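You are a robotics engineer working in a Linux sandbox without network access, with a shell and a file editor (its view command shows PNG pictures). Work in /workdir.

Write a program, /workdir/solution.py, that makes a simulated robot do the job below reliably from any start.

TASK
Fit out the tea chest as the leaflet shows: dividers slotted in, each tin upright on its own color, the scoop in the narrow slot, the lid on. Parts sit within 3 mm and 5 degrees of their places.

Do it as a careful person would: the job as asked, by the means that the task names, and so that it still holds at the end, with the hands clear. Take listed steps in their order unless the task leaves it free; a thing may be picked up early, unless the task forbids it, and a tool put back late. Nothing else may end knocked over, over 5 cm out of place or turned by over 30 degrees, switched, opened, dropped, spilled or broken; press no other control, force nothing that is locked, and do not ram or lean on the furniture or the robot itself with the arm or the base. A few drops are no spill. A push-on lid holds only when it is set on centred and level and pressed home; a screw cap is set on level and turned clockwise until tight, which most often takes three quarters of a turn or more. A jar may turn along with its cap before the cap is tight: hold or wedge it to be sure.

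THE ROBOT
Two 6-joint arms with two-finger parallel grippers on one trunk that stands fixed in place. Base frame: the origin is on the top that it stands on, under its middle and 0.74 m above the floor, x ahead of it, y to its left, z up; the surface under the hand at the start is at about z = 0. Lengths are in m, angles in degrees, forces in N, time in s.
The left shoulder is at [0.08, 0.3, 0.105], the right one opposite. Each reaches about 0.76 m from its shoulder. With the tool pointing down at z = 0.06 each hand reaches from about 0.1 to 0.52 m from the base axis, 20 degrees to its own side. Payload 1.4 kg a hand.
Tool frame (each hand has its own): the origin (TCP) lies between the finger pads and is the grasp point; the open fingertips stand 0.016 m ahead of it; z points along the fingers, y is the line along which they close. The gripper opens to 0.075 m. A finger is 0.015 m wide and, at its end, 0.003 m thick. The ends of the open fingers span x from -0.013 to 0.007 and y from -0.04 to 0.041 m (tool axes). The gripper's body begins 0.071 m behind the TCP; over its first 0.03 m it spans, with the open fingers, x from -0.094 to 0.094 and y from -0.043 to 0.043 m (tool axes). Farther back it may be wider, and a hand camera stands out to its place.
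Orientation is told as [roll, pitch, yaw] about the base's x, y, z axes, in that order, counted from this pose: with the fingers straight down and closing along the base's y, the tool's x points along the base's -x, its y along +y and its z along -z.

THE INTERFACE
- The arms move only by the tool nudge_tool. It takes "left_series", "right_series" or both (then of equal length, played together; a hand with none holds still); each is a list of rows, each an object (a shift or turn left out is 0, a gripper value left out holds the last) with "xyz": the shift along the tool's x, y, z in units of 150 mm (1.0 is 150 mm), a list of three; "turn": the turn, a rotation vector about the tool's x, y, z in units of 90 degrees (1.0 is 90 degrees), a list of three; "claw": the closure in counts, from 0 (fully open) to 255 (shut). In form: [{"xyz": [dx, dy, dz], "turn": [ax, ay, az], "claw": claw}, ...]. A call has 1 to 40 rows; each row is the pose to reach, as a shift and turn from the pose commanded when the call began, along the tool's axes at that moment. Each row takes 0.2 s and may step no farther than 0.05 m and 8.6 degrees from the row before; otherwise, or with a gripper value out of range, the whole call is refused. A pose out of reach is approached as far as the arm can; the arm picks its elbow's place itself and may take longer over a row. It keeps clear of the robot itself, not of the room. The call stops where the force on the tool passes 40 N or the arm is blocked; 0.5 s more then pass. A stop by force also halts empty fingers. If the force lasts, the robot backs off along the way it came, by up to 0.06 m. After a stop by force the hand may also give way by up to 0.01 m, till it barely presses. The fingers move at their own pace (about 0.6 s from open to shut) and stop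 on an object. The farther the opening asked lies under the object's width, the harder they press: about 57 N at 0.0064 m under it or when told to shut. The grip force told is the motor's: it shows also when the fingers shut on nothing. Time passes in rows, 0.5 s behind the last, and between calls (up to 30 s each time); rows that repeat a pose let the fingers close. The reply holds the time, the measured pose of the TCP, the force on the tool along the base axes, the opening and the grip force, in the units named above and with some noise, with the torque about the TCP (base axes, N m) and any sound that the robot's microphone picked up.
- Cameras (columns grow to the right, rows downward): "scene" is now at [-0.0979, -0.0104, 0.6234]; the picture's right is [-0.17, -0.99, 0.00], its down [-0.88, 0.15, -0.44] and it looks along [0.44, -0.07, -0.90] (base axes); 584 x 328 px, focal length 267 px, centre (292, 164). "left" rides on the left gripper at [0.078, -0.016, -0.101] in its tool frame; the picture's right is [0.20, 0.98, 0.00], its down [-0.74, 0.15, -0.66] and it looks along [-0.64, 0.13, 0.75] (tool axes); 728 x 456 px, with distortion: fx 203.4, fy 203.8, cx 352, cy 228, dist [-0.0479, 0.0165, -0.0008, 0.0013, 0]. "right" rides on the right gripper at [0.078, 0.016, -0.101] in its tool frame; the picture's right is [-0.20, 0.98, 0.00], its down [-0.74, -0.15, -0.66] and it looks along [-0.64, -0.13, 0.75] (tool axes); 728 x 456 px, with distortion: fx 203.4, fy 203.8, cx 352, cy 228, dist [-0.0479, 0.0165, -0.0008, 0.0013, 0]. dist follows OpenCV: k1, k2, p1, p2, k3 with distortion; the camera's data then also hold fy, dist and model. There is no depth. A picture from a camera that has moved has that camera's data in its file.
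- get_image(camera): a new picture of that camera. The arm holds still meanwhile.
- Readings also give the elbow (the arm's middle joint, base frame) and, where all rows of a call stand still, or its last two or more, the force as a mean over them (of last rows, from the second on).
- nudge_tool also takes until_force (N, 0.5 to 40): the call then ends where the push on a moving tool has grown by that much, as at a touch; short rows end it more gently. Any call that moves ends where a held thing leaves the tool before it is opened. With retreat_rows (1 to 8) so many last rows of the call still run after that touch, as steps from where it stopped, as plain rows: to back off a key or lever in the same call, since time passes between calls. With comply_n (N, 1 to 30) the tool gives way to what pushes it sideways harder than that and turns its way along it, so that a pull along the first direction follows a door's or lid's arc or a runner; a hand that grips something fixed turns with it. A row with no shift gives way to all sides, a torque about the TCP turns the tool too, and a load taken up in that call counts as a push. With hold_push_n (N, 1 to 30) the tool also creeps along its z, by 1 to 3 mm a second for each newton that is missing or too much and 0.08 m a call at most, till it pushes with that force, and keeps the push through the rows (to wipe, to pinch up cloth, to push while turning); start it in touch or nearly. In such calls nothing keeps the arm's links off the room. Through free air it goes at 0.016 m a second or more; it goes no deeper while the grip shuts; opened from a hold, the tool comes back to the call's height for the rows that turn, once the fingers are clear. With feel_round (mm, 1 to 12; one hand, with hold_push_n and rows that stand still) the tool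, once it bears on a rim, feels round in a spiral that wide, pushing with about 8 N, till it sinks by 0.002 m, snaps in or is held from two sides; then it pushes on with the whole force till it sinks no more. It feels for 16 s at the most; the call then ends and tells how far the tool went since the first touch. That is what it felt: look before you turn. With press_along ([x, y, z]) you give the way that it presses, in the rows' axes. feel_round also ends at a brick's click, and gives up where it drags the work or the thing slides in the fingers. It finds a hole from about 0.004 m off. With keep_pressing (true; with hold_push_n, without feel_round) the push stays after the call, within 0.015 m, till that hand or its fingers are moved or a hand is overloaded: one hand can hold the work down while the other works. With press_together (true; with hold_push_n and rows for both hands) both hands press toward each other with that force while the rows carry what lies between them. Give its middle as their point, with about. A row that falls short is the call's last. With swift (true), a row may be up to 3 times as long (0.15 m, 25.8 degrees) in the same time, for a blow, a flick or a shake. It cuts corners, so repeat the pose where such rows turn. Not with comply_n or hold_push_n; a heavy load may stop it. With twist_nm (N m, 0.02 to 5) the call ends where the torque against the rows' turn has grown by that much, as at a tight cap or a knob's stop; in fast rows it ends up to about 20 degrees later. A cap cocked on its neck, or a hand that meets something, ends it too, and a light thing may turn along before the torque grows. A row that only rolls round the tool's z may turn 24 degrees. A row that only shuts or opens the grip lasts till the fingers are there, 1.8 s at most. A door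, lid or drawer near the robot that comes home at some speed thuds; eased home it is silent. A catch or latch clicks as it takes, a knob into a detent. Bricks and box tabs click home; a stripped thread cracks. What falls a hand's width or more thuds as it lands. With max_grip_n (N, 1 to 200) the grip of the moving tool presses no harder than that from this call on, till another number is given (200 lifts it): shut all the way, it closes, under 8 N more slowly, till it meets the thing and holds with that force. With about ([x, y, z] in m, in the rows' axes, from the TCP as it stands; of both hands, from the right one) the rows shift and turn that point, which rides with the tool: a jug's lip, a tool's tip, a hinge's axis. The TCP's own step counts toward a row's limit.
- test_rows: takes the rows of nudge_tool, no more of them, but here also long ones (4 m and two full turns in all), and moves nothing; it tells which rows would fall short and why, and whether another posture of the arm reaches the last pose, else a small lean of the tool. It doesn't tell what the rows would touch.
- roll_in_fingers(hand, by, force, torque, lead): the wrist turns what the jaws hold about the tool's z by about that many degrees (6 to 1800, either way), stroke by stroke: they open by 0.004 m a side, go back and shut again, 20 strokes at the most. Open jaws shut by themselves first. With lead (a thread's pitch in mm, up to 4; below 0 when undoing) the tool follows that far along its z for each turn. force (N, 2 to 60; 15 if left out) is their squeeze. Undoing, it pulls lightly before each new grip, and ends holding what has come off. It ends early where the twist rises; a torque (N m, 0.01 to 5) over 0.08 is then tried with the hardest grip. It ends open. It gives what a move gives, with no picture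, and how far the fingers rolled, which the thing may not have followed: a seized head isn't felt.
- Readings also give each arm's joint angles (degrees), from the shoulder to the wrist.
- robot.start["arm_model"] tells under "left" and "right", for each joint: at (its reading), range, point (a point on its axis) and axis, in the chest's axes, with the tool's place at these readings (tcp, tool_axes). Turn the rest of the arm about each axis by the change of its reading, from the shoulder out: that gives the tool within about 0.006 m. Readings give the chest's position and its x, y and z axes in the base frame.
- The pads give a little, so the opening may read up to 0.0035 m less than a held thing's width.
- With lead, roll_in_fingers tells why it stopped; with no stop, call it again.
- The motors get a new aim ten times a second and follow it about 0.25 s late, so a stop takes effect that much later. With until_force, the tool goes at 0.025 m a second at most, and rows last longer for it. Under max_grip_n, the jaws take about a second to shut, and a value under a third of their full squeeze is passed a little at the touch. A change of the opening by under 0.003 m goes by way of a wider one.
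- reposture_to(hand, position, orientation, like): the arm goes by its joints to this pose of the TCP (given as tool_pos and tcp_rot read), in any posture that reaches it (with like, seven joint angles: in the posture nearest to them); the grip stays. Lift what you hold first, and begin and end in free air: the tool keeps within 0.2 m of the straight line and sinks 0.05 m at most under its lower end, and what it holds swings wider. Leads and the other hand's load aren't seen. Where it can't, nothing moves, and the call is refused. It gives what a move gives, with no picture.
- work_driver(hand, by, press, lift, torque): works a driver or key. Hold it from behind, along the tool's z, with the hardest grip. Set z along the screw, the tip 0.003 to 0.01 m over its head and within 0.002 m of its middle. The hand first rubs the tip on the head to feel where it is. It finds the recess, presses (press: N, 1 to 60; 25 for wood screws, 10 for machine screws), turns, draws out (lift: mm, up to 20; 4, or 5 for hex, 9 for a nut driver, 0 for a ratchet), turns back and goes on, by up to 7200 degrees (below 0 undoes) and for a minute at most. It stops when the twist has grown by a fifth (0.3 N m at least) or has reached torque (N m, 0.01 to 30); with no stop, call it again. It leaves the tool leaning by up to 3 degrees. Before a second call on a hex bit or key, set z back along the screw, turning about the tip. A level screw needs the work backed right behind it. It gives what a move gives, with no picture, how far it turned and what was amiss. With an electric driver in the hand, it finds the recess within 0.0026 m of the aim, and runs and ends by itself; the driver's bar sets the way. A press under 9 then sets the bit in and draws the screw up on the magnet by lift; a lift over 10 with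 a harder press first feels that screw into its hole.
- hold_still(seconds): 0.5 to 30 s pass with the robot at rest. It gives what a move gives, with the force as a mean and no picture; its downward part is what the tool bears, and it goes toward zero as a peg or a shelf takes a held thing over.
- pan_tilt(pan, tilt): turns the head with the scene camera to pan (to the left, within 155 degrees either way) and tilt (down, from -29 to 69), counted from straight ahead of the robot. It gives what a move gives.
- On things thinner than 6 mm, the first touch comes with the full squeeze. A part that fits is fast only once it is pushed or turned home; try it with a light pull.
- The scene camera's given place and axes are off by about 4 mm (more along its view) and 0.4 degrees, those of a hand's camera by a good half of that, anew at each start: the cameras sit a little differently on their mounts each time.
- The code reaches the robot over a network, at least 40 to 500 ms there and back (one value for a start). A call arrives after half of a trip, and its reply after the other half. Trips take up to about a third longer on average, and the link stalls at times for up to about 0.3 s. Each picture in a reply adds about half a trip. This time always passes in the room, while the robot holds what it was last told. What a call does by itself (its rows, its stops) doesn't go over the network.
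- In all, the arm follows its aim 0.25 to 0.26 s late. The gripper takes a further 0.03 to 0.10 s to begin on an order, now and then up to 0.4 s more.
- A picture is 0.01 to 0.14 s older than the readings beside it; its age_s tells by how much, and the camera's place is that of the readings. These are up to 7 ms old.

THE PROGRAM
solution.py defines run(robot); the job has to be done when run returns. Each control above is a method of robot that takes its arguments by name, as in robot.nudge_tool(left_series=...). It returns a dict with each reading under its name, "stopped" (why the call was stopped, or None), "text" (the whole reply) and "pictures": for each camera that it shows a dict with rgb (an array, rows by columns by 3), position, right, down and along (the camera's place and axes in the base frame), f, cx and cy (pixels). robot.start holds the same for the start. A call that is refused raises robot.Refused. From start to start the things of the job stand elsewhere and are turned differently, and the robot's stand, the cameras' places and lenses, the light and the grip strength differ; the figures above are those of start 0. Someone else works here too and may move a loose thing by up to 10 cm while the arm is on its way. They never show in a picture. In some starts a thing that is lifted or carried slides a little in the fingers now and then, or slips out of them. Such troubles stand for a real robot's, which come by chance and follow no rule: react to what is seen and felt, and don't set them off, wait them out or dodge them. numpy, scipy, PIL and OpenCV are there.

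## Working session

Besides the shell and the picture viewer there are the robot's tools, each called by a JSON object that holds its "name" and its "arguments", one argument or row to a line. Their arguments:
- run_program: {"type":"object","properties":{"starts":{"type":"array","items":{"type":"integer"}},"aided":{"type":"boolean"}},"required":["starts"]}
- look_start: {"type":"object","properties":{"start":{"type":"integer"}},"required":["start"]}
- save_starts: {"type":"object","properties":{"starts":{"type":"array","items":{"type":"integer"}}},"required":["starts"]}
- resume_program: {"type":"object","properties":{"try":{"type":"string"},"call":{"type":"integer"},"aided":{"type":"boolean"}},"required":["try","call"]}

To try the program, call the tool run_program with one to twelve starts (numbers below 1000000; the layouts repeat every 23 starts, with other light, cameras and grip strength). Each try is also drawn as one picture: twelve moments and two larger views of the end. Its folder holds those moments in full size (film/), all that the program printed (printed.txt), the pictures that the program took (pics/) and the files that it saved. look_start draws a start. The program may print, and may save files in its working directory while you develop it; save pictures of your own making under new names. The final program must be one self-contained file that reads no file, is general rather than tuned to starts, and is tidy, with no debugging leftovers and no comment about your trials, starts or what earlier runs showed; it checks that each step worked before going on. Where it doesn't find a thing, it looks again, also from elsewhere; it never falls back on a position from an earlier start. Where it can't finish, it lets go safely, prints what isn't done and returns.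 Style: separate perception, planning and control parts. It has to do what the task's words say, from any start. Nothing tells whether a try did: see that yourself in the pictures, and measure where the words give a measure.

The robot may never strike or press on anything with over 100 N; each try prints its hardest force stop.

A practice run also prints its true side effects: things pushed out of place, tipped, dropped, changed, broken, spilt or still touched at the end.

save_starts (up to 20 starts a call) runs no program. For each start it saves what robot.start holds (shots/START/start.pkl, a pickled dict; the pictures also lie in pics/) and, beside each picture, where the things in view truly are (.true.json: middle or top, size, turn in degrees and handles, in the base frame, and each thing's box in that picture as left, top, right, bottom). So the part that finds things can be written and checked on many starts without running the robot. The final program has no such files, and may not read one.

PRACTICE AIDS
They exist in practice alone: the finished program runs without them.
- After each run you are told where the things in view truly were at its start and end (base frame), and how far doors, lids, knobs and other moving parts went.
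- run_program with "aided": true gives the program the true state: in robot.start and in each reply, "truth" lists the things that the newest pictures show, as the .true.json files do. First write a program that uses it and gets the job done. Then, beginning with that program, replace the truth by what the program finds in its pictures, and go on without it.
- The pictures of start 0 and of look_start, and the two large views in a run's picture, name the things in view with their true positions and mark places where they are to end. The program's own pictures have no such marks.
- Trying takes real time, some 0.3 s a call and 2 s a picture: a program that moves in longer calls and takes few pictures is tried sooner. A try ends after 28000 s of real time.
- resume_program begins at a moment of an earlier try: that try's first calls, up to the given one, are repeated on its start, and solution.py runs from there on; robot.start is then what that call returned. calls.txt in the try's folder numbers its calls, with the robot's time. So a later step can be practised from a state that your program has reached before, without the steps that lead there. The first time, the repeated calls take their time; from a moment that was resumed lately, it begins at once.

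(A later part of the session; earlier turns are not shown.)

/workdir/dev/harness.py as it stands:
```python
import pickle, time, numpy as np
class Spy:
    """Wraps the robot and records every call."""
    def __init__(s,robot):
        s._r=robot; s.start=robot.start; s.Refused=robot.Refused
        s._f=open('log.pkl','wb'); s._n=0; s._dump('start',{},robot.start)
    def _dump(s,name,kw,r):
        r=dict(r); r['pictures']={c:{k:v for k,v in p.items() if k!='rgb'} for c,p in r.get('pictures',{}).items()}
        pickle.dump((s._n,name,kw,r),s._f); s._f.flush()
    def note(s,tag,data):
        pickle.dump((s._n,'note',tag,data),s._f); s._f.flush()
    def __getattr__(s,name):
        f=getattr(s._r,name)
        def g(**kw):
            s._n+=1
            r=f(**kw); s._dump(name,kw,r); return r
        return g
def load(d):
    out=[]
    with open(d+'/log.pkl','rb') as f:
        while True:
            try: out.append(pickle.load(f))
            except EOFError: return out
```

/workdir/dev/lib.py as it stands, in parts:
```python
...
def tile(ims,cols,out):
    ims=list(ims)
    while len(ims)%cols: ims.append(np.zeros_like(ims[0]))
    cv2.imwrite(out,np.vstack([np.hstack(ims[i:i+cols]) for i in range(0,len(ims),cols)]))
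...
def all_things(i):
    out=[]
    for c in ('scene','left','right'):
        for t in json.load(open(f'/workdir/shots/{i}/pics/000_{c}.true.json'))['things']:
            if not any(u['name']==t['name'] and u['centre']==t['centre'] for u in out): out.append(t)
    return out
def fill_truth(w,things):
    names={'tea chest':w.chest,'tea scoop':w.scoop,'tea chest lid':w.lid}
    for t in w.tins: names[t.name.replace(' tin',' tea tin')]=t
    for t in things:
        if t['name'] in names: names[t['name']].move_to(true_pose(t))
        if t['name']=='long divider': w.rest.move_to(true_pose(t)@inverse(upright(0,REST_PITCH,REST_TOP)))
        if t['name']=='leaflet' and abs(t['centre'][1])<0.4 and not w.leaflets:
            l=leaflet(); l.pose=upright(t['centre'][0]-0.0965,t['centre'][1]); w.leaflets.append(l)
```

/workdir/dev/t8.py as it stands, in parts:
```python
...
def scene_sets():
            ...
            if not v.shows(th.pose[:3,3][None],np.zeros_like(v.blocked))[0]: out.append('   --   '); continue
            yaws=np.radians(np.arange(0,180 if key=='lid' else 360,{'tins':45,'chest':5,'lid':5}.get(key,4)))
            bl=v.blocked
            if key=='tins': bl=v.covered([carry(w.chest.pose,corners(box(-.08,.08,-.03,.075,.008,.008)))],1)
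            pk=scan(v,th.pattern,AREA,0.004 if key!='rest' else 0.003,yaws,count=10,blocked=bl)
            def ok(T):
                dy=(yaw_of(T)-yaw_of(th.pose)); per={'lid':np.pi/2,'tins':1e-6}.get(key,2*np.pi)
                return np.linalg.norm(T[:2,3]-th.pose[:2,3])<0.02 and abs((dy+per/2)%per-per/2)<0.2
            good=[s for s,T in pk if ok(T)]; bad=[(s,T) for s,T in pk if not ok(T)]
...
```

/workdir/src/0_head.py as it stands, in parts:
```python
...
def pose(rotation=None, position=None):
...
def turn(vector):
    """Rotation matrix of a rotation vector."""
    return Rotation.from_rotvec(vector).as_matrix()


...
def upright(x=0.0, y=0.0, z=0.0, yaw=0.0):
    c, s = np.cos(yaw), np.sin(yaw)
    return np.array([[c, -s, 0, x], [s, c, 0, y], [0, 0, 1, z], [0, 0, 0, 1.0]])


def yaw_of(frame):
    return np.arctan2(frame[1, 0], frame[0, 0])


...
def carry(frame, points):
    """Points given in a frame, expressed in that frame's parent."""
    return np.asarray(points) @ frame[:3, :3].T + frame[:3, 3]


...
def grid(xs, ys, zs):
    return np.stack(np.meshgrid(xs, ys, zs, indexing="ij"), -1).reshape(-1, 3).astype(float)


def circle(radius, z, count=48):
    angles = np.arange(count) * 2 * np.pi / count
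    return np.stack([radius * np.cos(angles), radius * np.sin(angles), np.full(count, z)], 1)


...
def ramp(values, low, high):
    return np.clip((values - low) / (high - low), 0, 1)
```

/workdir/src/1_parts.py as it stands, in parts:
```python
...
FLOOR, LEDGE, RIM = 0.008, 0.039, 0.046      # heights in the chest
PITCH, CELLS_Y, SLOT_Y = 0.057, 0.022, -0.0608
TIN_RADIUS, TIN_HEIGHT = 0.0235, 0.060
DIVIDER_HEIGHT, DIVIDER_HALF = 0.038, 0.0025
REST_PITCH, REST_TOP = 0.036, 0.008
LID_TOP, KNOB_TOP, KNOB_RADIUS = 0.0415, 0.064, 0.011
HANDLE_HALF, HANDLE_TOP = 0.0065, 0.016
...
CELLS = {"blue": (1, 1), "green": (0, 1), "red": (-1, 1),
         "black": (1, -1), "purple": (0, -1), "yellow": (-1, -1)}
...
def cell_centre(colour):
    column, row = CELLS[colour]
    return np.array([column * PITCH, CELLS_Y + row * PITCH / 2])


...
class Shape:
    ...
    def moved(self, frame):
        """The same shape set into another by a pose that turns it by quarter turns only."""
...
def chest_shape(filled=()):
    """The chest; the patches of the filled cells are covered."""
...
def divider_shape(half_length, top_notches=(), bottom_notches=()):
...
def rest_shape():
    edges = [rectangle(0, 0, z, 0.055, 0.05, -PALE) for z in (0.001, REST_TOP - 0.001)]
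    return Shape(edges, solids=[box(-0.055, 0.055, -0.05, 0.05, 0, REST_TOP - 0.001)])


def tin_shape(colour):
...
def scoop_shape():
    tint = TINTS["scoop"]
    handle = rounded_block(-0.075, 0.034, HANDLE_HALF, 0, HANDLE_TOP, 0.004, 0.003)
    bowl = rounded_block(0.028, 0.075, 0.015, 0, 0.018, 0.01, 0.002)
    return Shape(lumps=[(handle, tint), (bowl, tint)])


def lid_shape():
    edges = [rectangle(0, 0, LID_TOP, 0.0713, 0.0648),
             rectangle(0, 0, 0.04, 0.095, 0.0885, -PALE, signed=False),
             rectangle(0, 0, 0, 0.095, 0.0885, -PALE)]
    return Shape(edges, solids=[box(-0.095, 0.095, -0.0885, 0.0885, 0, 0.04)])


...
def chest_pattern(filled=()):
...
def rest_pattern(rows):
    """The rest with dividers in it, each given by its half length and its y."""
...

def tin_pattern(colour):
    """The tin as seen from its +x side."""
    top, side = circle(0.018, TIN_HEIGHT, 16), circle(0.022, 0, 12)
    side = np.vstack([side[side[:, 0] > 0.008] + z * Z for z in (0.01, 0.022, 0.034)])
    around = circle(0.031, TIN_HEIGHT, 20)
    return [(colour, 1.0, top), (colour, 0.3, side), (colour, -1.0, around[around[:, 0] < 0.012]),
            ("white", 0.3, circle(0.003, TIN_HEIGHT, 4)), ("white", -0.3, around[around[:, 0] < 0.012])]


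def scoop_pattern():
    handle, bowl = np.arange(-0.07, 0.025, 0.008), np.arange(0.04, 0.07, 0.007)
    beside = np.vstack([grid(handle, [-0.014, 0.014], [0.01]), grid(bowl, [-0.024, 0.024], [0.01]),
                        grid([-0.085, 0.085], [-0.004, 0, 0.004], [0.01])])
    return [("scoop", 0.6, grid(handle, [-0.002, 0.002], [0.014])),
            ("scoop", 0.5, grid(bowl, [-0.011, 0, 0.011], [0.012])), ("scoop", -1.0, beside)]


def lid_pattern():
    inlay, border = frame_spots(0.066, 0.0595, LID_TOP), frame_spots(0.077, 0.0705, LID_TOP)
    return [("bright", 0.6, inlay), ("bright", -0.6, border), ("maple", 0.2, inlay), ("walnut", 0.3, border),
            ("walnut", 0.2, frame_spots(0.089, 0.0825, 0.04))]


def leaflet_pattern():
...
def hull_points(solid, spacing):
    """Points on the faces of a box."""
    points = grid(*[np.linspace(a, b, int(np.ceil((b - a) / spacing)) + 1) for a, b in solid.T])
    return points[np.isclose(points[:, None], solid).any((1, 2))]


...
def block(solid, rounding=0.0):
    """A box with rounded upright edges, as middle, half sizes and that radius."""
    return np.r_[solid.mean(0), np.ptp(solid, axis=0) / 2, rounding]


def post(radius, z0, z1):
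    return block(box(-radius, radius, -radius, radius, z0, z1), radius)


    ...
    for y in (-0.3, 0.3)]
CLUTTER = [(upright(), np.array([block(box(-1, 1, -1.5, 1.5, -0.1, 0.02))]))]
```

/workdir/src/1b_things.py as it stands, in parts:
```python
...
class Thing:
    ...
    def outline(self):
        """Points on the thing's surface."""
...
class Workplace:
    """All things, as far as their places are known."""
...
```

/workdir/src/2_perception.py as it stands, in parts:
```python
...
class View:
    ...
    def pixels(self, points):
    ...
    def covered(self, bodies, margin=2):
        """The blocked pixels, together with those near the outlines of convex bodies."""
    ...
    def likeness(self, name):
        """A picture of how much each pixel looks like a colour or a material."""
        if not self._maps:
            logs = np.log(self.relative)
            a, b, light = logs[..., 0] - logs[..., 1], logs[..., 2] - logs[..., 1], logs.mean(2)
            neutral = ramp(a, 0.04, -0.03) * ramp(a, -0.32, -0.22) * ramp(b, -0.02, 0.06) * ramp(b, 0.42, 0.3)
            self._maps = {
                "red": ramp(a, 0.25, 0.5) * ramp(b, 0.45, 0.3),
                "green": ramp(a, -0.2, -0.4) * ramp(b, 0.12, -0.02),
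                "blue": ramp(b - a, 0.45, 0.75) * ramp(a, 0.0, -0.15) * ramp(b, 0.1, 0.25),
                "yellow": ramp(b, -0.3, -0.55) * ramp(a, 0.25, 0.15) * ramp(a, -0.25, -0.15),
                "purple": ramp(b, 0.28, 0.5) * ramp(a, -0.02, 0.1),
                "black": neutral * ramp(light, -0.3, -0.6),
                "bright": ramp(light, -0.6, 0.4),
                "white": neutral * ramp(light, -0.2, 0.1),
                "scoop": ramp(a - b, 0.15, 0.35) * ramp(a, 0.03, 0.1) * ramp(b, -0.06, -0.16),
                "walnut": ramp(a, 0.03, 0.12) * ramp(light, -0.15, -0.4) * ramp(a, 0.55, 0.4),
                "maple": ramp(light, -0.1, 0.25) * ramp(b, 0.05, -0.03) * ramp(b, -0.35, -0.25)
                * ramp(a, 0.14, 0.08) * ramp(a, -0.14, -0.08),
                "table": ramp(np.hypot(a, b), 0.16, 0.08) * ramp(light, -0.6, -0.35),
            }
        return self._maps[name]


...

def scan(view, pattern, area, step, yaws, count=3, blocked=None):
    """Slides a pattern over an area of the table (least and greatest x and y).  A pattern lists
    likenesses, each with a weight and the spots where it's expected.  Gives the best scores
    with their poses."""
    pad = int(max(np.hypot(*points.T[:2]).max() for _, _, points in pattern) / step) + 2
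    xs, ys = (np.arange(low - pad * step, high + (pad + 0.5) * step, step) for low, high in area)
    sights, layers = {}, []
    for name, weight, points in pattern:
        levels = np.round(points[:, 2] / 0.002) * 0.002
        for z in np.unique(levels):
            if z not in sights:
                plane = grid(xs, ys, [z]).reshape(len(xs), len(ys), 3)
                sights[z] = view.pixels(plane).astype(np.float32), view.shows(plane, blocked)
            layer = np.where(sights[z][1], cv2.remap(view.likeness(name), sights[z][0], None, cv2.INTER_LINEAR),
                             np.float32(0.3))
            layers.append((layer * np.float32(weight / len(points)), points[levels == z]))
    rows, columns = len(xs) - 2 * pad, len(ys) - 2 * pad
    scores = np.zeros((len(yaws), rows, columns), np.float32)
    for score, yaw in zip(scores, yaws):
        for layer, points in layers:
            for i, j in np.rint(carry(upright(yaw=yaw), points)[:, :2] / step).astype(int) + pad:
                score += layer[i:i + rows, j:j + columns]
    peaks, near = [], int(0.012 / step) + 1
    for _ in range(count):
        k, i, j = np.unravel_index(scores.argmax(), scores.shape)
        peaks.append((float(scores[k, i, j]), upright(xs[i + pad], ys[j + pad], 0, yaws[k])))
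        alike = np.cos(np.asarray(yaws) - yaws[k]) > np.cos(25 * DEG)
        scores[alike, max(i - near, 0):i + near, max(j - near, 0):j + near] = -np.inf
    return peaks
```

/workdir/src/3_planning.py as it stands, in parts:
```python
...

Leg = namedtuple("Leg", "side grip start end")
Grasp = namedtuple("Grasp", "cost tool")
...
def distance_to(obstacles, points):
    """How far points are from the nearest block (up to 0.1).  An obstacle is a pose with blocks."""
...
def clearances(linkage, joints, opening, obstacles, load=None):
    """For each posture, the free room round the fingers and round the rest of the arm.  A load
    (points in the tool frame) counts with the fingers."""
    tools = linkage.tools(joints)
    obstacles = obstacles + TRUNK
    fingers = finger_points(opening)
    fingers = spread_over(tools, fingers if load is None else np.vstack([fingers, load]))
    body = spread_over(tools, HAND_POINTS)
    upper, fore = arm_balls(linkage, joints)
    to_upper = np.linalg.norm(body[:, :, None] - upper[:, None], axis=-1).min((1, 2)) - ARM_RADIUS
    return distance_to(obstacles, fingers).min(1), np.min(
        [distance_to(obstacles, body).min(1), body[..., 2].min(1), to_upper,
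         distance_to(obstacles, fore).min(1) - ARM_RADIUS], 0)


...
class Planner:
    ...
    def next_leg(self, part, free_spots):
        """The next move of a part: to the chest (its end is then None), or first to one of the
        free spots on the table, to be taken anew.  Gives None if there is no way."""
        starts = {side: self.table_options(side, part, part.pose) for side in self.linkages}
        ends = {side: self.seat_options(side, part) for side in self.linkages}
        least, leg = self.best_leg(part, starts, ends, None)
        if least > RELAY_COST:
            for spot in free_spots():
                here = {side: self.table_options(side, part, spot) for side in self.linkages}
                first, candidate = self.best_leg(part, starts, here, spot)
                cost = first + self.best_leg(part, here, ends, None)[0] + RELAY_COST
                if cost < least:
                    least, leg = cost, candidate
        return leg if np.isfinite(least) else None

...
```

View /workdir/view/a.png

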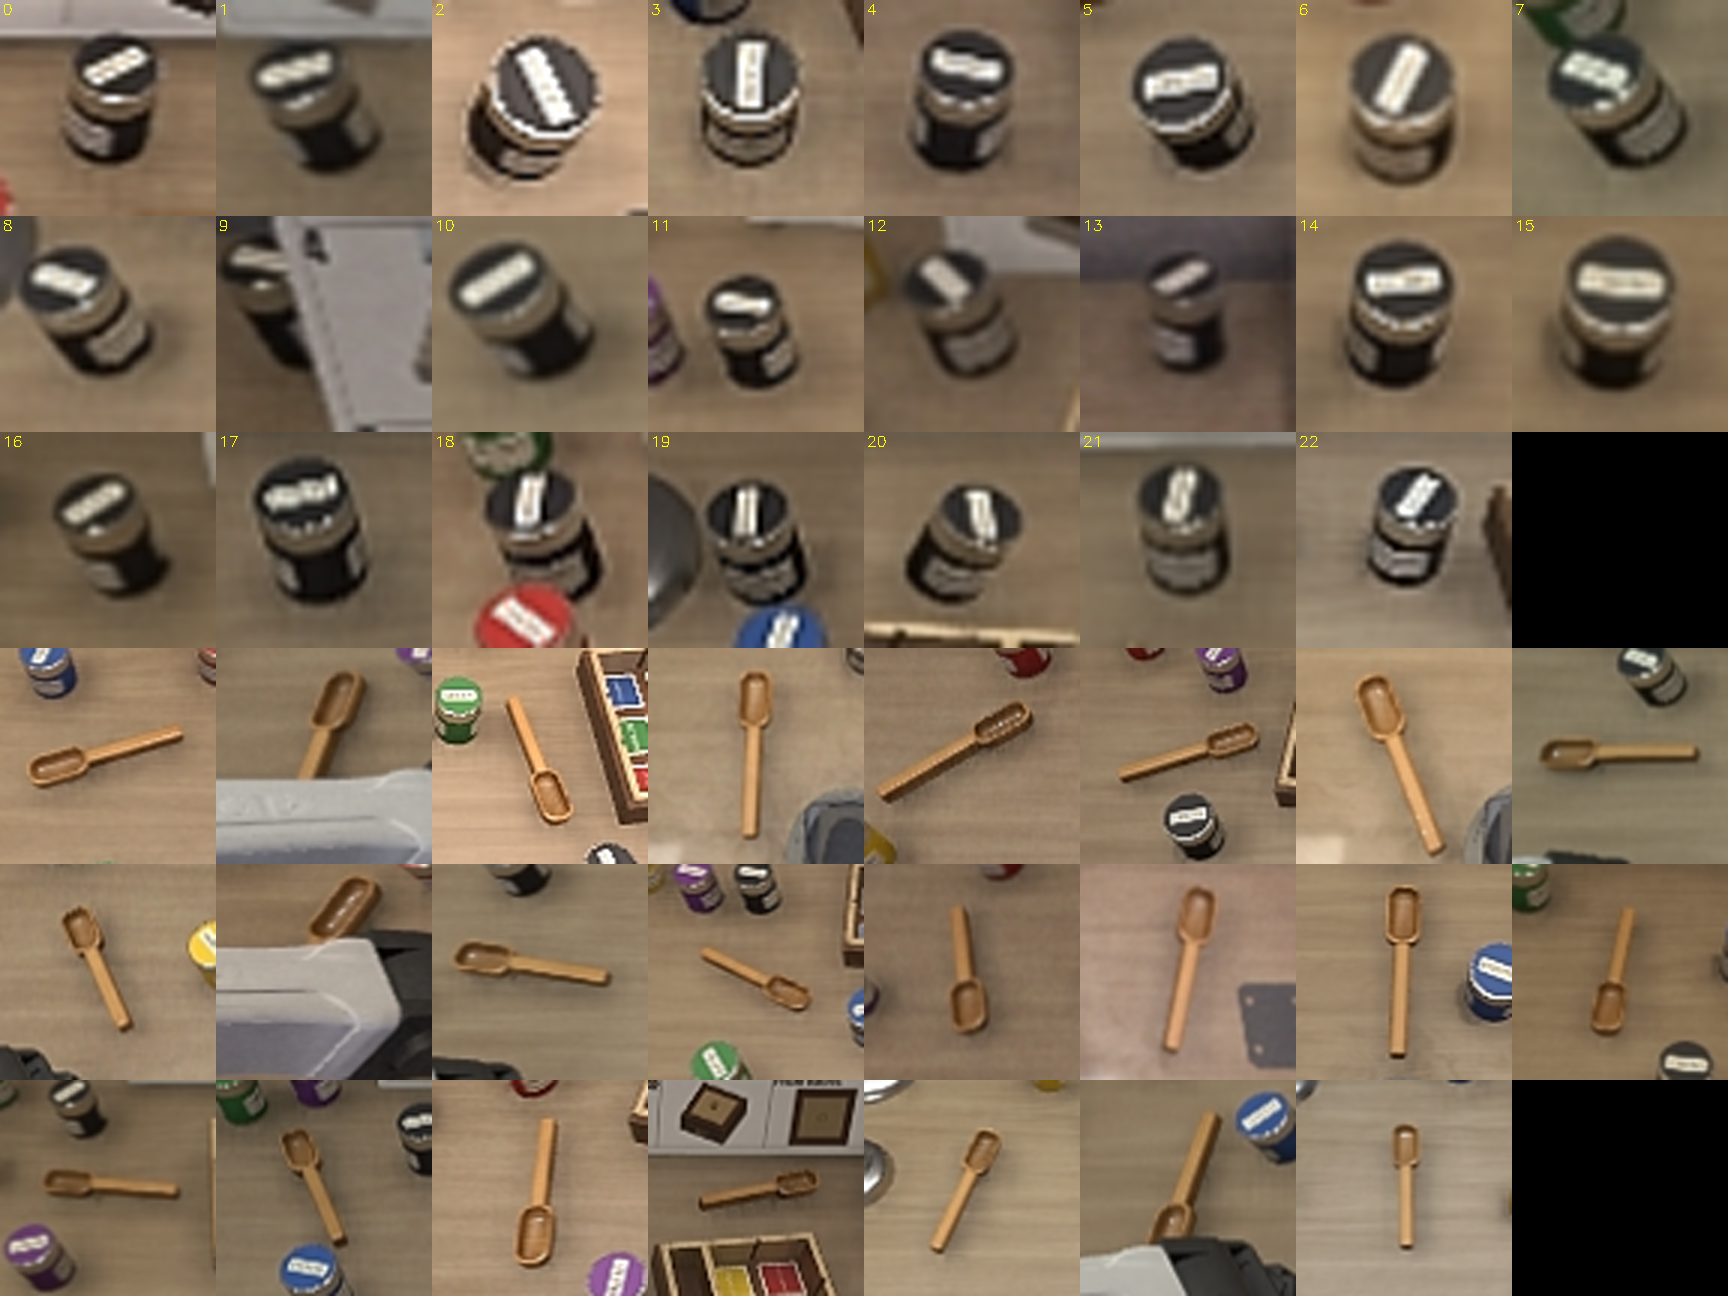

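```bash
cd /workdir && cat > dev/t9.py <<'E'
from t8 import *
# stats: scene error, colours of the top segments
import collections
st=collections.defaultdict(list)
for i,vs in scene_sets():
    w=Workplace(); fill_truth(w,all_things(i)); v=vs[0]; errs=[]
    logs=np.log(v.relative); F=np.dstack([logs[...,0]-logs[...,1],logs[...,2]-logs[...,1],logs.mean(2)])
    for t in w.tins:
        bar=grid(np.linspace(-.013,.013,5),[-.002,.002],[.06]); seg=np.vstack([grid([-.009,0,.009],[-.014,.014],[.06])])
        c=t.name.split()[0]
        pat=[("bright",.6,bar),("bright",-.6*(c!='yellow'),seg),(c,.6,seg),(c,-.3,bar)]
        p=t.pose[:2,3]; s,T=scan(v,pat,((p[0]-.035,p[0]+.035),(p[1]-.035,p[1]+.035)),.001,np.radians(range(0,180,10)),1)[0]
        errs.append((T[:2,3]-p)*1000)
        g=lambda P:cv2.remap(F,v.pixels(carry(T,P))[None].astype(np.float32),None,cv2.INTER_LINEAR)[0].mean(0)
        if s>.5: st[c].append(np.r_[g(seg),g(bar)])
    t=w.scoop; st['scoop'].append(0)
    print(i,np.median(errs,0).round(0),np.std(errs,0).round(0))
for c in CELLS:
    print(c); print(np.percentile(st[c],[0,10,50,90,100],axis=0).round(2))
E
python dev/t9.py
```

```text
0 [ 4. -1.] [4. 2.]
1 [0. 3.] [1. 1.]
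2 [-1.  6.] [2. 2.]
3 [2. 5.] [7. 8.]
4 [ 2. 13.] [5. 4.]
5 [-0. -1.] [2. 2.]
6 [-2.  2.] [1. 1.]
7 [ 3. -0.] [1. 1.]
8 [ 8. 10.] [2. 2.]
9 [10. 20.] [4. 5.]
10 [7. 9.] [2. 2.]
11 [-7.  1.] [1. 1.]
12 [6. 7.] [2. 1.]
13 [6. 0.] [ 7. 13.]
14 [3. 2.] [1. 1.]
15 [4. 2.] [1. 1.]
16 [ 1. -4.] [0. 1.]
17 [4. 6.] [2. 3.]
18 [ 0. -3.] [ 7. 10.]
19 [-4. -2.] [14. 12.]
20 [-2.  7.] [1. 0.]
21 [3. 2.] [1. 1.]
22 [ 7. -3.] [3. 1.]
blue
[[-0.48  0.57 -0.35 -0.19  0.16  0.4 ]
 [-0.44  0.61 -0.33 -0.17  0.18  0.49]
 [-0.39  0.63 -0.16 -0.16  0.21  0.59]
 [-0.38  0.66 -0.03 -0.13  0.23  0.63]
 [-0.32  0.67 -0.02 -0.11  0.25  0.7 ]]
green
[[-0.62 -0.32 -0.56 -0.23  0.03  0.25]
 [-0.61 -0.31 -0.41 -0.21  0.04  0.33]
 [-0.56 -0.27 -0.31 -0.19  0.07  0.46]
 [-0.47 -0.23 -0.17 -0.15  0.11  0.55]
 [-0.39 -0.2  -0.03 -0.14  0.14  0.59]]
red
[[ 0.63  0.06 -0.51 -0.11  0.11  0.43]
 [ 0.72  0.07 -0.46 -0.09  0.12  0.46]
 [ 0.78  0.11 -0.3  -0.04  0.13  0.57]
 [ 0.84  0.13 -0.17  0.02  0.17  0.62]
 [ 0.88  0.15 -0.09  0.03  0.18  0.67]]
black
[[-0.11  0.06 -0.87 -0.18  0.08 -0.09]
 [-0.11  0.12 -0.86 -0.15  0.12  0.26]
 [-0.09  0.17 -0.79 -0.12  0.14  0.51]
 [-0.05  0.19 -0.51 -0.09  0.17  0.57]
 [-0.04  0.2  -0.47 -0.05  0.21  0.59]]
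purple
[[ 0.23  0.65 -0.34 -0.14  0.17  0.44]
 [ 0.26  0.68 -0.25 -0.12  0.18  0.46]
 [ 0.28  0.7  -0.15 -0.08  0.21  0.51]
 [ 0.33  0.76  0.03 -0.05  0.25  0.6 ]
 [ 0.34  0.77  0.04 -0.04  0.26  0.63]]
yellow
[[-0.06 -0.98  0.02 -0.15 -0.12  0.3 ]
 [-0.01 -0.86  0.1  -0.12 -0.11  0.37]
 [ 0.02 -0.76  0.17 -0.08 -0.06  0.46]
 [ 0.04 -0.62  0.27 -0.04  0.    0.54]
 [ 0.05 -0.56  0.29 -0.02  0.03  0.58]]
```

```bash
cd /workdir && python - <<'E'
s=open('src/1_parts.py').read()
a=s.index('def tin_pattern'); b=s.index('def lid_pattern')
s=s[:a]+'''def tin_pattern(colour):
    """A tin's top: a white label between two segments of its colour."""
    label = grid(np.linspace(-0.013, 0.013, 5), [-0.002, 0.002], [TIN_HEIGHT])
    segments = np.vstack([grid([-0.009, 0, 0.009], [-0.014, 0.014], [TIN_HEIGHT]),
                          grid([0], [-0.018, 0.018], [TIN_HEIGHT])])
    contrast = {"black": 0.7, "yellow": 0.1}.get(colour, 0.3)
    return [("bright", contrast, label), ("bright", -contrast, segments), (colour, 1.1 - contrast, segments),
            (colour, -0.3, label), (colour, -0.4, circle(0.03, TIN_HEIGHT, 12))]


def scoop_pattern():
    handle, bowl = np.arange(-0.07, 0.025, 0.008), np.arange(0.04, 0.07, 0.007)
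    flanks = grid(handle, [-0.015, 0.015], [0.008])
    around = np.vstack([grid(bowl, [-0.025, 0.025], [0.008]), grid([-0.085, 0.085], [-0.004, 0, 0.004], [0.008])])
    return [("warm", 1.0, grid(handle, [-0.002, 0.002], [0.012])), ("warm", -1.0, flanks),
            ("warm", 0.6, grid(bowl, [-0.011, 0, 0.011], [0.012])), ("warm", -0.6, around)]


'''+s[b:]
open('src/1_parts.py','w').write(s)
s=open('src/2_perception.py').read()
s=s.replace('neutral = ramp(a, 0.04, -0.03)','neutral = ramp(a, 0.06, -0.01)').replace('neutral * ramp(light, -0.3, -0.6)','neutral * ramp(light, -0.2, -0.45)')
s=s.replace('''"scoop": ramp(a - b, 0.15, 0.35) * ramp(a, 0.03, 0.1) * ramp(b, -0.06, -0.16),''','''"warm": ramp(a - b, -0.15, 0.45) * ramp(a, 0.45, 0.3) * ramp(a, -0.3, -0.15),''')
open('src/2_perception.py','w').write(s)
s=open('dev/t8.py').read()
s=s.replace("{'tins':45,","{'tins':15,").replace("180 if key=='lid'","180 if key in('lid','tins')").replace("<0.02 and","<0.03 and").replace("0.004 if key!='rest' else 0.003","0.003")
s=s.replace("            pk=scan","            if key=='scoop': bl=v.covered([carry(t.pose,t.outline()) for t in [w.chest,w.lid,w.rest,*w.dividers]],1)\n            pk=scan")
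open('dev/t8.py','w').write(s)
E
(python dev/t8.py scoop > /tmp/a.txt &  python dev/t8.py tins > /tmp/b.txt; wait; cat /tmp/a.txt /tmp/b.txt | sed -e 's/\(blu\|gre\|red\|bla\|pur\|yel\|sco\) 0/\1 /g; s/\/0/\//g')
```

```text
0 2s sco .74/.62 sco .74/.62 sco .73/.54
1 1s sco .00/.91!1.23 sco .00/.71!0.98    --   
2 1s sco .84/.62 sco .85/.64 sco .84/.62
3 1s sco .86/.57 sco .86/.58 sco .00/.50!0.38
4 2s sco .73/.78!0.01 sco .74/.76!0.01 sco .75/.80!0.01
5 2s sco .78/.72 sco .80/.66 sco .77/.67
6 2s sco .84/.55 sco .83/.56 sco .87/.60
7 2s sco .83/.77 sco .78/.68 sco .90/.75
8 2s sco .93/.64 sco .88/.61 sco .98/.67
9 1s sco .00/.95!1.21 sco .00/.69!0.98    --   
10 1s sco .86/.74 sco .81/.74 sco .94/.71
11 2s sco .81/.68 sco .77/.67 sco .83/.62
12 2s sco .90/.76 sco .86/.71 sco 1.01/.74
13 1s sco .84/.58 sco .88/.63 sco .79/.57
14 2s sco .00/.50!0.35 sco .00/.51!0.35 sco .00/.55!0.34
15 1s sco .89/.64 sco .90/.62 sco .93/.62
16 1s sco .77/.78!1.05 sco .75/.74!0.85 sco .78/.74!0.86
17 1s sco .96/.71 sco .94/.62 sco 1.01/.70
18 1s sco .91/.76 sco .91/.67 sco .96/.72
19 2s sco .78/.63 sco .80/.67 sco .79/.67
20 2s sco .86/.63 sco .86/.61 sco .61/.46
21 1s sco .70/.73!1.18 sco .57/.73!0.98 sco .73/.67
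22 2s sco .71/.50 sco .86/.58 sco .62/.44
0 1s blu .95/.42 blu .93/.42 gre .91/.00 gre .91/.37 red 1.00/.47 red .99/.47 bla 1.02/.79 bla 1.08/.74 pur .90/.00 pur .70/.00 yel 1.02/.48 yel 1.00/.48
1 1s blu .95/.45 blu .91/.54 gre .95/.44 gre .93/.40 red .96/.44 red .96/.44 bla .96/.60 bla .98/.61 pur .93/.48 pur .92/.48 yel .95/.69 yel .73/.65
2 1s blu .98/.60 blu .97/.57 gre .94/.81 gre .95/.82 red .72/.33 red .38/.38!0.32 bla .99/.56 bla 1.00/.64 pur .92/.42 pur .92/.42 yel .88/.83!0.03 yel .96/.89
3 1s blu .94/.00 blu .93/.55 gre .96/.43 gre .96/.42 red 1.02/.78 red 1.03/.79 bla .00/.59!0.30 bla .00/.75!0.30 pur .93/.49 pur .92/.65 yel .96/.51 yel .95/.81
4 1s blu .90/.00 blu .89/.35 gre .99/.60 gre .93/.58 red 1.04/.58 red 1.02/.53 bla 1.06/.67 bla 1.03/.68 pur .92/.48 pur .92/.48 yel 1.02/.64 yel 1.01/.63
5 1s blu .96/.41 blu .98/.41 gre .98/.53 gre .97/.42 red 1.02/.75 red 1.01/.47 bla .97/.70 bla .97/.74 pur .93/.47 pur .95/.46 yel .98/.65 yel .97/.52
6 1s blu .87/.00 blu .27/.33!0.04 gre 1.02/.53 gre 1.00/.56 red .96/.63 red .96/.45 bla 1.03/.63 bla 1.01/.67 pur .93/.46 pur .96/.46 yel 1.01/.81 yel 1.01/.63
7 1s blu .96/.42 blu .97/.42 gre .98/.44 gre .98/.42 red 1.02/.44 red 1.00/.43 bla 1.07/.75 bla 1.05/.73 pur .95/.57 pur .89/.47 yel 1.00/.66 yel 1.01/.51
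8 1s blu 1.00/.53 blu .99/.54 gre .97/.47 gre .94/.47 red 1.02/.46 red 1.01/.45 bla 1.01/.60 bla 1.02/.71 pur .99/.43 pur .99/.43 yel 1.01/.60 yel 1.01/.49
9 1s blu 1.00/.54 blu 1.01/.49 gre 1.01/.47 gre .97/.47 red 1.00/.48 red 1.00/.46 bla .67/.71!0.26 bla .57/.75!0.03 pur .96/.58 pur .95/.46 yel 1.01/.55 yel 1.01/.51
10 1s blu .99/.43 blu .96/.43 gre .98/.50 gre .93/.48 red .96/.45 red .95/.44 bla 1.06/.65 bla .98/.62 pur .96/.46 pur .96/.45 yel 1.01/.65 yel .99/.52
11 1s blu .89/.38 blu .90/.66 gre .93/.43 gre .92/.00 red 1.05/.70 red 1.02/.61 bla 1.00/.84 bla 1.02/.78 pur .96/.71 pur .92/.65 yel 1.02/.58 yel 1.00/.51
12 1s blu .90/.45 blu .88/.37 gre .86/.59 gre .72/.50 red .96/.47 red .97/.46 bla 1.07/.66 bla 1.05/.65 pur .92/.47 pur .89/.48 yel 1.02/.65 yel 1.00/.46
13 1s blu .00/.29!0.22 blu .44/.40!0.03 gre .98/.42 gre .97/.43 red 1.00/.44 red 1.00/.46 bla .65/.69!0.47 bla .62/.67!0.48 pur .96/.42 pur .97/.42 yel .92/.49 yel .91/.49
14 1s blu .78/.40 blu .00/.29!0.18 gre .97/.44 gre .97/.45 red .96/.47 red .97/.47 bla 1.05/.61 bla 1.06/.62 pur .92/.41 pur .93/.41 yel .99/.49 yel 1.01/.48
15 1s blu .97/.44 blu .98/.44 gre .98/.44 gre .96/.43 red 1.05/.48 red 1.03/.48 bla .97/.60 bla 1.01/.59 pur .87/.45 pur .00/.29!0.23 yel 1.02/.50 yel 1.02/.74
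16 1s blu .93/.46 blu .95/.40 gre .94/.46 gre .89/.47 red 1.00/.44 red 1.00/.43 bla .98/.72 bla .89/.73 pur .92/.67 pur .89/.46 yel .89/.76 yel .63/.72!0.06
17 1s blu .95/.48 blu .93/.49 gre .93/.56 gre .97/.52 red 1.01/.52 red 1.01/.49 bla 1.08/.61 bla 1.05/.68 pur .99/.59 pur 1.00/.56 yel 1.00/.56 yel 1.00/.53
18 1s blu .30/.37!0.04 blu .00/.29!0.42 gre .97/.53 gre .99/.46 red 1.02/.59 red 1.01/.56 bla 1.05/.71 bla 1.07/.69 pur .89/.00 pur .91/.39 yel 1.01/.71 yel .99/.63
19 1s blu .95/.58 blu .92/.52 gre .95/.74 gre .95/.72 red 1.01/.59 red .98/.58 bla .98/.65 bla 1.00/.68 pur .00/.28!0.34 pur .00/.28!0.33 yel .95/.71 yel .96/.69
20 1s blu .93/.81 blu .94/.83 gre .88/.64 gre .96/.69 red .96/.43 red .94/.50 bla 1.05/.70 bla 1.06/.72 pur .90/.41 pur .91/.00 yel .90/.82 yel .94/.88
21 1s blu .96/.44 blu .94/.44 gre .98/.40 gre .95/.42 red .99/.56 red .99/.46 bla 1.07/.68 bla 1.07/.64 pur .98/.49 pur .96/.48 yel 1.02/.63 yel 1.01/.50
22 1s blu .95/.42 blu .94/.42 gre .98/.43 gre .98/.43 red .98/.53 red .99/.47 bla 1.08/.69 bla 1.08/.61 pur .90/.42 pur .90/.47 yel .92/.48 yel .97/.49
```

```bash
cd /workdir && python - <<'E'
import json
d=json.load(open('shots/8/pics/000_scene.true.json'))
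print({k:v for k,v in d.items() if k!='things'})
seen=set()
for t in d['things']:
    if t['name'] in seen: continue
    seen.add(t['name'])
    if any(k in t['name'] for k in ('tea','div','leaf')): print(t)
print(seen)
E
ls view | head -50
```

```text
{'time_s': 0.0}
{'name': 'tea chest', 'centre': [0.261, -0.021, 0.023], 'size': [0.19, 0.177, 0.046], 'yaw': 83.0, 'tilt': 0, 'foot_top_z': [0.0, 0.046], 'box': [262, 147, 339, 217]}
{'name': 'long divider', 'centre': [0.247, -0.229, 0.027], 'size': [0.172, 0.005, 0.038], 'yaw': -94.0, 'tilt': 0, 'foot_top_z': [0.008, 0.046], 'box': [347, 177, 416, 189]}
{'name': 'short divider', 'centre': [0.211, -0.227, 0.027], 'size': [0.115, 0.005, 0.038], 'yaw': -94.0, 'tilt': 0, 'foot_top_z': [0.008, 0.046], 'box': [358, 189, 407, 200]}
{'name': 'red tea tin', 'centre': [0.424, 0.084, 0.03], 'size': [0.047, 0.047, 0.06], 'yaw': -6.0, 'tilt': 0, 'foot_top_z': [0.0, 0.06], 'box': [259, 119, 275, 143]}
{'name': 'green tea tin', 'centre': [0.392, 0.223, 0.03], 'size': [0.047, 0.047, 0.06], 'yaw': 75.0, 'tilt': 0, 'foot_top_z': [0.0, 0.06], 'box': [210, 127, 230, 152]}
{'name': 'blue tea tin', 'centre': [0.445, -0.11, 0.03], 'size': [0.047, 0.047, 0.06], 'yaw': -131.0, 'tilt': 0, 'foot_top_z': [0.0, 0.06], 'box': [322, 114, 339, 138]}
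{'name': 'yellow tea tin', 'centre': [0.207, 0.186, 0.03], 'size': [0.047, 0.047, 0.06], 'yaw': 43.0, 'tilt': 0, 'foot_top_z': [0.0, 0.06], 'box': [211, 182, 234, 209]}
{'name': 'purple tea tin', 'centre': [0.477, 0.357, 0.03], 'size': [0.047, 0.047, 0.06], 'yaw': 39.0, 'tilt': 0, 'foot_top_z': [0.0, 0.06], 'box': [172, 107, 192, 130]}
{'name': 'black tea tin', 'centre': [0.359, 0.387, 0.03], 'size': [0.047, 0.047, 0.06], 'yaw': -110.0, 'tilt': 0, 'foot_top_z': [0.0, 0.06], 'box': [149, 136, 174, 161]}
{'name': 'tea scoop', 'centre': [0.208, 0.311, 0.009], 'size': [0.15, 0.03, 0.018], 'yaw': 33.0, 'tilt': 0, 'foot_top_z': [0.0, 0.018], 'box': [164, 176, 191, 223]}
{'name': 'tea chest lid', 'centre': [0.435, -0.335, 0.032], 'size': [0.19, 0.177, 0.064], 'yaw': 65.0, 'tilt': 0, 'foot_top_z': [0.0, 0.064], 'box': [363, 99, 442, 167]}
{'name': 'divider rest', 'centre': [0.211, -0.227, 0.01], 'size': [0.11, 0.1, 0.02], 'yaw': -94.0, 'tilt': 0, 'foot_top_z': [0.0, 0.02], 'box': [358, 182, 404, 218]}
{'large tier', 'green tea tin', 'blue tea tin', 'black tea tin', 'tea chest', 'candelabra arm', 'small tier', 'purple tea tin', 'divider rest', 'red tea tin', 'long divider', 'short divider', 'tea scoop', 'tea chest lid', 'yellow tea tin'}
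a.png
all0.png
all1.png
b.png
c.png
d.png
```

```bash
cd /workdir && cat > dev/t9.py <<'E'
from t8 import *
import collections
rows=collections.defaultdict(list)
for i,vs in scene_sets():
    th=all_things(i)+[t for v in vs for t in v.truth]
    mine=[t for t in all_things(i) if 'tea' in t['name'] or 'divider' in t['name']]
    for t in th:
        if 'tea' in t['name'] or 'divider' in t['name']: continue
        d=min(np.hypot(*np.subtract(t['centre'][:2],m['centre'][:2])) for m in mine)
        rows[t['name']].append([*t['centre'][:2],*t['size'],t['foot_top_z'][1],d,min(np.hypot(t['centre'][0]-.06,abs(t['centre'][1])-.3),9)])
for k,r in rows.items():
    r=np.array(r); print(f"{k:22s} x{r[:,0].min():.2f}..{r[:,0].max():.2f} y{r[:,1].min():.2f}..{r[:,1].max():.2f} size",r[0,2:5],f"top {r[:,5].max():.3f} nearest job thing {r[:,6].min():.2f} from base {r[:,7].min():.2f}")
E
python dev/t9.py
```

```text
large tier             x0.37..0.42 y0.22..0.52 size [0.144 0.144 0.033] top 0.033 nearest job thing 0.11 from base 0.32
small tier             x0.20..0.26 y0.21..0.71 size [0.09  0.09  0.033] top 0.033 nearest job thing 0.13 from base 0.16
leaflet                x0.57..0.62 y-0.18..0.13 size [0.42  0.193 0.265] top 0.265 nearest job thing 0.15 from base 0.54
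medium tier            x0.39..0.44 y0.39..0.54 size [0.116 0.116 0.033] top 0.033 nearest job thing 0.28 from base 0.39
candelabra arm         x0.35..0.35 y-0.62..-0.42 size [0.127 0.036 0.077] top 0.093 nearest job thing 0.27 from base 0.31
crown                  x0.28..0.28 y0.32..0.41 size [0.058 0.058 0.021] top 0.021 nearest job thing 0.23 from base 0.22
```

```bash
cd /workdir && cat > src/1b_things.py <<'E'

# ======================================================================================
# The things of the job
# ======================================================================================


class Thing:
    """Something on the table.  What stands in it (parts with their seats) moves along with it.

    A search for its pattern tries the given yaws, and is sure of it from the given score on.
    """

    yaws, sure, level_errors = np.radians(range(0, 360, 4)), 0.85, (0.0005, 0.3 * DEG)
    name = shape = pattern = blocks = None

    def __init__(self):
        self.pose = None
        self.contents = {}

    def move_to(self, frame):
        self.pose = frame
        for part, seat in self.contents.items():
            part.pose = None if frame is None else frame @ seat

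    def bodies(self, frame):
        """Points on each of the thing's blocks."""
        return [carry(frame, row[:3] + (np.vstack([circle(row[6], z, 12) for z in (-row[5], 0, row[5])]) if row[6]
                                        else hull_points(np.array([-row[3:6], row[3:6]]), 0.02)))
                for row in self.blocks]

    def outline(self, frame):
        return np.vstack(self.bodies(frame))


class Chest(Thing):
    name = "chest"
    blocks = np.array([block(solid) for solid in chest_shape().solids])

    @property
    def filled(self):
        return [part.colour for part in self.contents if isinstance(part, Tin)]

    @property
    def shape(self):
        return sum((part.shape.moved(seat) for part, seat in self.contents.items() if isinstance(part, Divider)),
                   chest_shape(self.filled))

    @property
    def pattern(self):
        return chest_pattern(self.filled)


class Rest(Thing):
    name, level_errors = "divider rest", (0.001, 0.5 * DEG)
    blocks = np.array([block(box(-0.055, 0.055, -0.05, 0.05, 0, 0.02))])

    @property
    def shape(self):
        return sum((part.shape.moved(seat) for part, seat in self.contents.items()), rest_shape())

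    @property
    def pattern(self):
        return rest_pattern([(part.half_length, seat[1, 3]) for part, seat in self.contents.items()])


class Leaflet(Thing):
    name, yaws, pattern = "leaflet", np.radians(range(-12, 13, 3)), leaflet_pattern()
    blocks = np.array([block(box(0.5 * z, 0.19, -0.21, 0.21, z, z + 0.03)) for z in np.arange(0, 0.26, 0.03)])


class Part(Thing):
    """A thing that goes into the chest, where it sinks by its depth into its seat.

    It looks the same after each of its turns.  The fingers come to it with the given opening and
    find it that wide.  Play is how well it must be lined up to go in; give is how far it may lie
    from where the fingers took it (shifts and turns in the tool's axes).
    """

    turns, depth = (0, np.pi), RIM - FLOOR
    give = np.array([0.004, 0.0004, 0.003, 0.7 * DEG, 4 * DEG, 0.7 * DEG])
    seat = width = opening = play = None

    def set_grips(self, x, z, yaws, tilts):
        """Tool poses with their costs.  The middle of the fingers' last 16 mm is at (x, 0, z);
        the hand's camera is toward the yaw, and the fingers point that way by the tilt."""
        self.grips = np.array([upright(x, 0, z, yaw * DEG) @ pose(turn(tilt * DEG * Y) @ np.diag([1.0, -1, -1]))
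                               @ pose(position=-0.008 * Z) for yaw in yaws for tilt in tilts])
        self.grip_costs = [(tilt / (24 if tilt > 0 else 16)) ** 2 for _ in yaws for tilt in tilts]


class Divider(Part):
    width, opening, play = 2 * DIVIDER_HALF, 0.028, 0.0004

    def __init__(self, name, half_length, grip_x, seat, **notches):
        super().__init__()
        self.name, self.half_length, self.seat = name, half_length, seat
        self.shape = divider_shape(half_length, **notches)
        self.blocks = np.array([block(box(-half_length, half_length, -DIVIDER_HALF, DIVIDER_HALF,
                                          0, DIVIDER_HEIGHT))])
        self.set_grips(grip_x, DIVIDER_HEIGHT - 0.009, [0], range(-24, 37, 6))


class Tin(Part):
    width, opening, play = 2 * TIN_RADIUS, 0.068, 0.0012
    turns, yaws, level_errors = np.radians(range(0, 360, 12)), np.radians(range(0, 180, 15)), (0.0015, 1.5 * DEG)
    blocks = np.array([post(TIN_RADIUS, 0, TIN_HEIGHT)])

    def __init__(self, colour):
        super().__init__()
        self.name, self.colour, self.seat = colour + " tin", colour, upright(*cell_centre(colour), FLOOR)
        self.shape, self.pattern = tin_shape(colour), tin_pattern(colour)
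        self.set_grips(0, TIN_HEIGHT - 0.009, [0], range(-12, 49, 6))


class Scoop(Part):
    name, shape, pattern, sure = "scoop", scoop_shape(), scoop_pattern(), 0.85
    width, opening, play = 2 * HANDLE_HALF, 0.036, 0.0012
    turns, seat, level_errors = (0,), upright(0, SLOT_Y, FLOOR), (0.002, 3 * DEG)
    blocks = np.array([block(box(-0.075, 0.03, -HANDLE_HALF, HANDLE_HALF, 0, HANDLE_TOP)),
                       block(box(0.028, 0.075, -0.015, 0.015, 0, 0.018))])

    def __init__(self):
        super().__init__()
        self.set_grips(0, 0.011, [0, 180], range(-12, 31, 6))


class Lid(Part):
    name, shape, pattern, sure = "lid", lid_shape(), lid_pattern(), 0.95
    width, opening, play = 2 * KNOB_RADIUS, 0.05, 0.0006
    yaws, seat, depth = np.radians(range(0, 180, 4)), upright(0, 0, LEDGE), FLOOR + TIN_HEIGHT - LEDGE
    give = np.array([0.003, 0.001, 0.003, 2 * DEG, 3 * DEG, 3 * DEG])
    blocks = np.array([block(box(-0.095, 0.095, -0.0885, 0.0885, 0, LID_TOP)), post(KNOB_RADIUS, LID_TOP, KNOB_TOP)])

    def __init__(self):
        super().__init__()
        self.set_grips(0, KNOB_TOP - 0.009, range(0, 180, 30), range(-8, 33, 8))


class Workplace:
    """All things, as far as their places are known."""

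    def __init__(self):
        self.chest, self.rest, self.leaflet = Chest(), Rest(), Leaflet()
        self.dividers = [Divider("long divider", 0.086, 0, upright(0, CELLS_Y, FLOOR),
                                 top_notches=(-PITCH / 2, PITCH / 2))]
        self.dividers += [Divider(f"{order} short divider", 0.0575, -0.024,
                                  upright(s * PITCH / 2, CELLS_Y, FLOOR, np.pi / 2), bottom_notches=(0,))
                          for order, s in (("first", -1), ("second", 1))]
        self.rest.contents = {part: upright(0, (1 - i) * REST_PITCH, REST_TOP)
                              for i, part in enumerate(self.dividers)}
        self.tins = [Tin(colour) for colour in CELLS]
        self.scoop, self.lid = Scoop(), Lid()
        self.parts = self.dividers + self.tins + [self.scoop, self.lid]

    def others(self, skip=None):
        """The things whose places are known."""
        return [thing for thing in (self.chest, self.rest, self.leaflet, *self.parts)
                if thing is not skip and thing.pose is not None]

    def obstacles(self, skip=None):
        return [(thing.pose, thing.blocks) for thing in self.others(skip)]

    def holder(self, part):
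        """The chest or the rest that a part stands in, else the part itself."""
        return next((thing for thing in (self.chest, self.rest) if part in thing.contents), part)
E
python - <<'E'
s=open('/workdir/src/3_planning.py').read()
s=s.replace('''Leg = namedtuple''','''PICK_RISE = 0.04      # a hand looks at a part from this far above its grip
RELEASE = 0.005       # the fingers open by this much to let go in the chest
RELAY_COST = 2.5

Leg = namedtuple''',1)
s=s.replace('body[..., 2].min(1), to_upper','body[..., 2].min(1) - 0.02, to_upper')
s=s.replace('''            for spot in free_spots():
''','''            for spot in free_spots():
''')
open('/workdir/src/3_planning.py','w').write(s)
s=open('/workdir/src/1_parts.py').read()
s=s.replace('box(-1, 1, -1.5, 1.5, -0.1, 0.02)','box(-1, 1, -1.5, 1.5, -0.1, 0.033)')
open('/workdir/src/1_parts.py','w').write(s)
s=open('/workdir/src/2_perception.py').read()
s=s.replace('def scan(view, pattern, area, step, yaws, count=3, blocked=None):','def scan(view, pattern, area, step, yaws, count=3, blocked=None, taken=()):')
s=s.replace('''    peaks, near = []''','''    room = distance_to(taken, grid(xs[pad:-pad], ys[pad:-pad], [0.004])).reshape(rows, columns)
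    scores[:, room < 0.012] = -np.inf
    peaks, near = []''')
s=s.replace('''Gives the best scores
    with their poses."""''','''Gives the best scores
    with their poses, away from the places that are taken by obstacles."""''')
open('/workdir/src/2_perception.py','w').write(s)
s=open('/workdir/dev/lib.py').read()
a=s.index("        if t['name']=='leaflet'")
s=s[:a]+"        if t['name']=='leaflet' and abs(t['centre'][1])<0.4: w.leaflet.pose=upright(t['centre'][0]-0.0965,t['centre'][1])\n"
open('/workdir/dev/lib.py','w').write(s)
E
cat > dev/t9.py <<'E'
from t8 import *
for i,vs in scene_sets():
    w=Workplace(); fill_truth(w,all_things(i)); v=vs[0]
    pk=scan(v,w.leaflet.pattern,((.3,.65),(-1.0,1.1)),.005,w.leaflet.yaws,40)
    out=[]
    for s,T in pk:
        if all(abs(T[1,3]-U[1,3])>.3 for _,U in out): out.append((s,T))
    print(i,None if w.leaflet.pose is None else w.leaflet.pose[:2,3],[(round(s,2),T[:2,3].round(3).tolist(),round(np.degrees(yaw_of(T)))) for s,T in out])
E
python dev/t9.py
```

```text
0 [ 0.472 -0.13 ] [(1.31, [0.47, 0.655], 0), (1.11, [0.475, -0.125], -3)]
1 None [(1.32, [0.51, -0.755], 0), (1.21, [0.51, 0.25], -3)]
2 None [(1.31, [0.505, 0.51], 0), (1.21, [0.515, -0.27], 0)]
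3 None [(1.28, [0.52, 0.595], 0), (1.25, [0.52, -0.175], 0)]
4 [0.515 0.126] [(1.11, [0.53, 0.205], 0), (1.01, [0.51, -0.865], 0), (0.88, [0.53, 0.9], 0)]
5 None [(1.3, [0.51, 0.78], 3), (1.19, [0.525, 0.02], 0), (1.15, [0.535, -0.98], 0)]
6 None [(1.3, [0.51, 0.605], 0), (1.19, [0.52, -0.145], -3)]
7 [0.522 0.12 ] [(1.21, [0.515, -0.865], 3), (1.16, [0.525, 0.87], 0), (1.15, [0.52, 0.12], 0)]
8 None [(1.26, [0.525, 0.82], 3), (1.1, [0.53, 0.03], 0), (1.07, [0.535, -0.935], -3)]
9 None [(1.19, [0.53, -0.745], 3), (1.07, [0.44, 0.24], 3)]
10 [0.522 0.12 ] [(1.21, [0.525, -0.84], 3), (1.07, [0.545, 0.205], 0), (1.04, [0.535, 0.885], -3)]
11 None [(1.32, [0.51, 0.795], 3), (1.26, [0.515, -0.965], 0), (1.2, [0.495, 0.015], -3)]
12 [0.522 0.12 ] [(1.26, [0.51, -0.855], 0), (1.16, [0.535, 0.88], -3), (1.11, [0.525, 0.125], 0)]
13 None [(1.31, [0.52, 0.605], 0), (1.21, [0.525, -0.18], 0)]
14 None [(1.29, [0.52, 0.51], 0), (1.22, [0.52, -0.235], 0)]
15 None [(1.34, [0.52, 0.5], 3), (1.25, [0.525, -0.275], 0)]
16 [0.522 0.12 ] [(1.22, [0.52, 0.115], 0), (1.22, [0.52, -0.875], 0), (1.12, [0.53, 0.87], -3)]
17 None [(1.16, [0.525, 0.025], 0), (1.08, [0.525, 0.795], 0)]
18 None [(1.2, [0.52, 0.78], 3), (1.19, [0.52, 0.015], 0)]
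19 [ 0.522 -0.18 ] [(1.33, [0.515, 0.605], 0), (1.22, [0.515, -0.185], 0)]
20 None [(1.28, [0.52, 0.515], 0), (1.19, [0.5, -0.265], -3)]
21 [0.522 0.12 ] [(1.2, [0.525, 0.12], 0), (1.17, [0.53, -0.855], 3), (1.1, [0.52, 0.875], 0)]
22 None [(1.31, [0.53, 0.505], 3), (1.11, [0.525, -0.28], 0)]
```

```bash
cd /workdir && cat > dev/t9.py <<'E'
from t8 import *
ims=[]
for i,vs in scene_sets():
  if i in (4,9,10,12):
    w=Workplace(); fill_truth(w,all_things(i)); v=vs[0]
    pk=scan(v,w.leaflet.pattern,((.3,.65),(-.4,.4)),.005,w.leaflet.yaws,1)
    im=cv2.resize(v.pic['rgb'][:,:,::-1],None,fx=2,fy=2); m=cv2.cvtColor(cv2.resize((v.likeness('white')*255).astype(np.uint8),None,fx=2,fy=2),cv2.COLOR_GRAY2BGR)
    for T,c in ((pk[0][1],(0,0,255)),(w.leaflet.pose,(0,255,0))):
        if T is None: continue
        P=np.array([[0,-.21,0],[0,.21,0],[.1325,.21,.265],[.1325,-.21,.265]])
        for x in(im,m): cv2.polylines(x,[(v.pixels(carry(T,P))*2).astype(np.int32)],True,c,1)
    ims+=[im[:330,100:900],m[:330,100:900]]
tile(ims,2,'view/a.png')
E
python dev/t9.py
```

```text
(no output)
```

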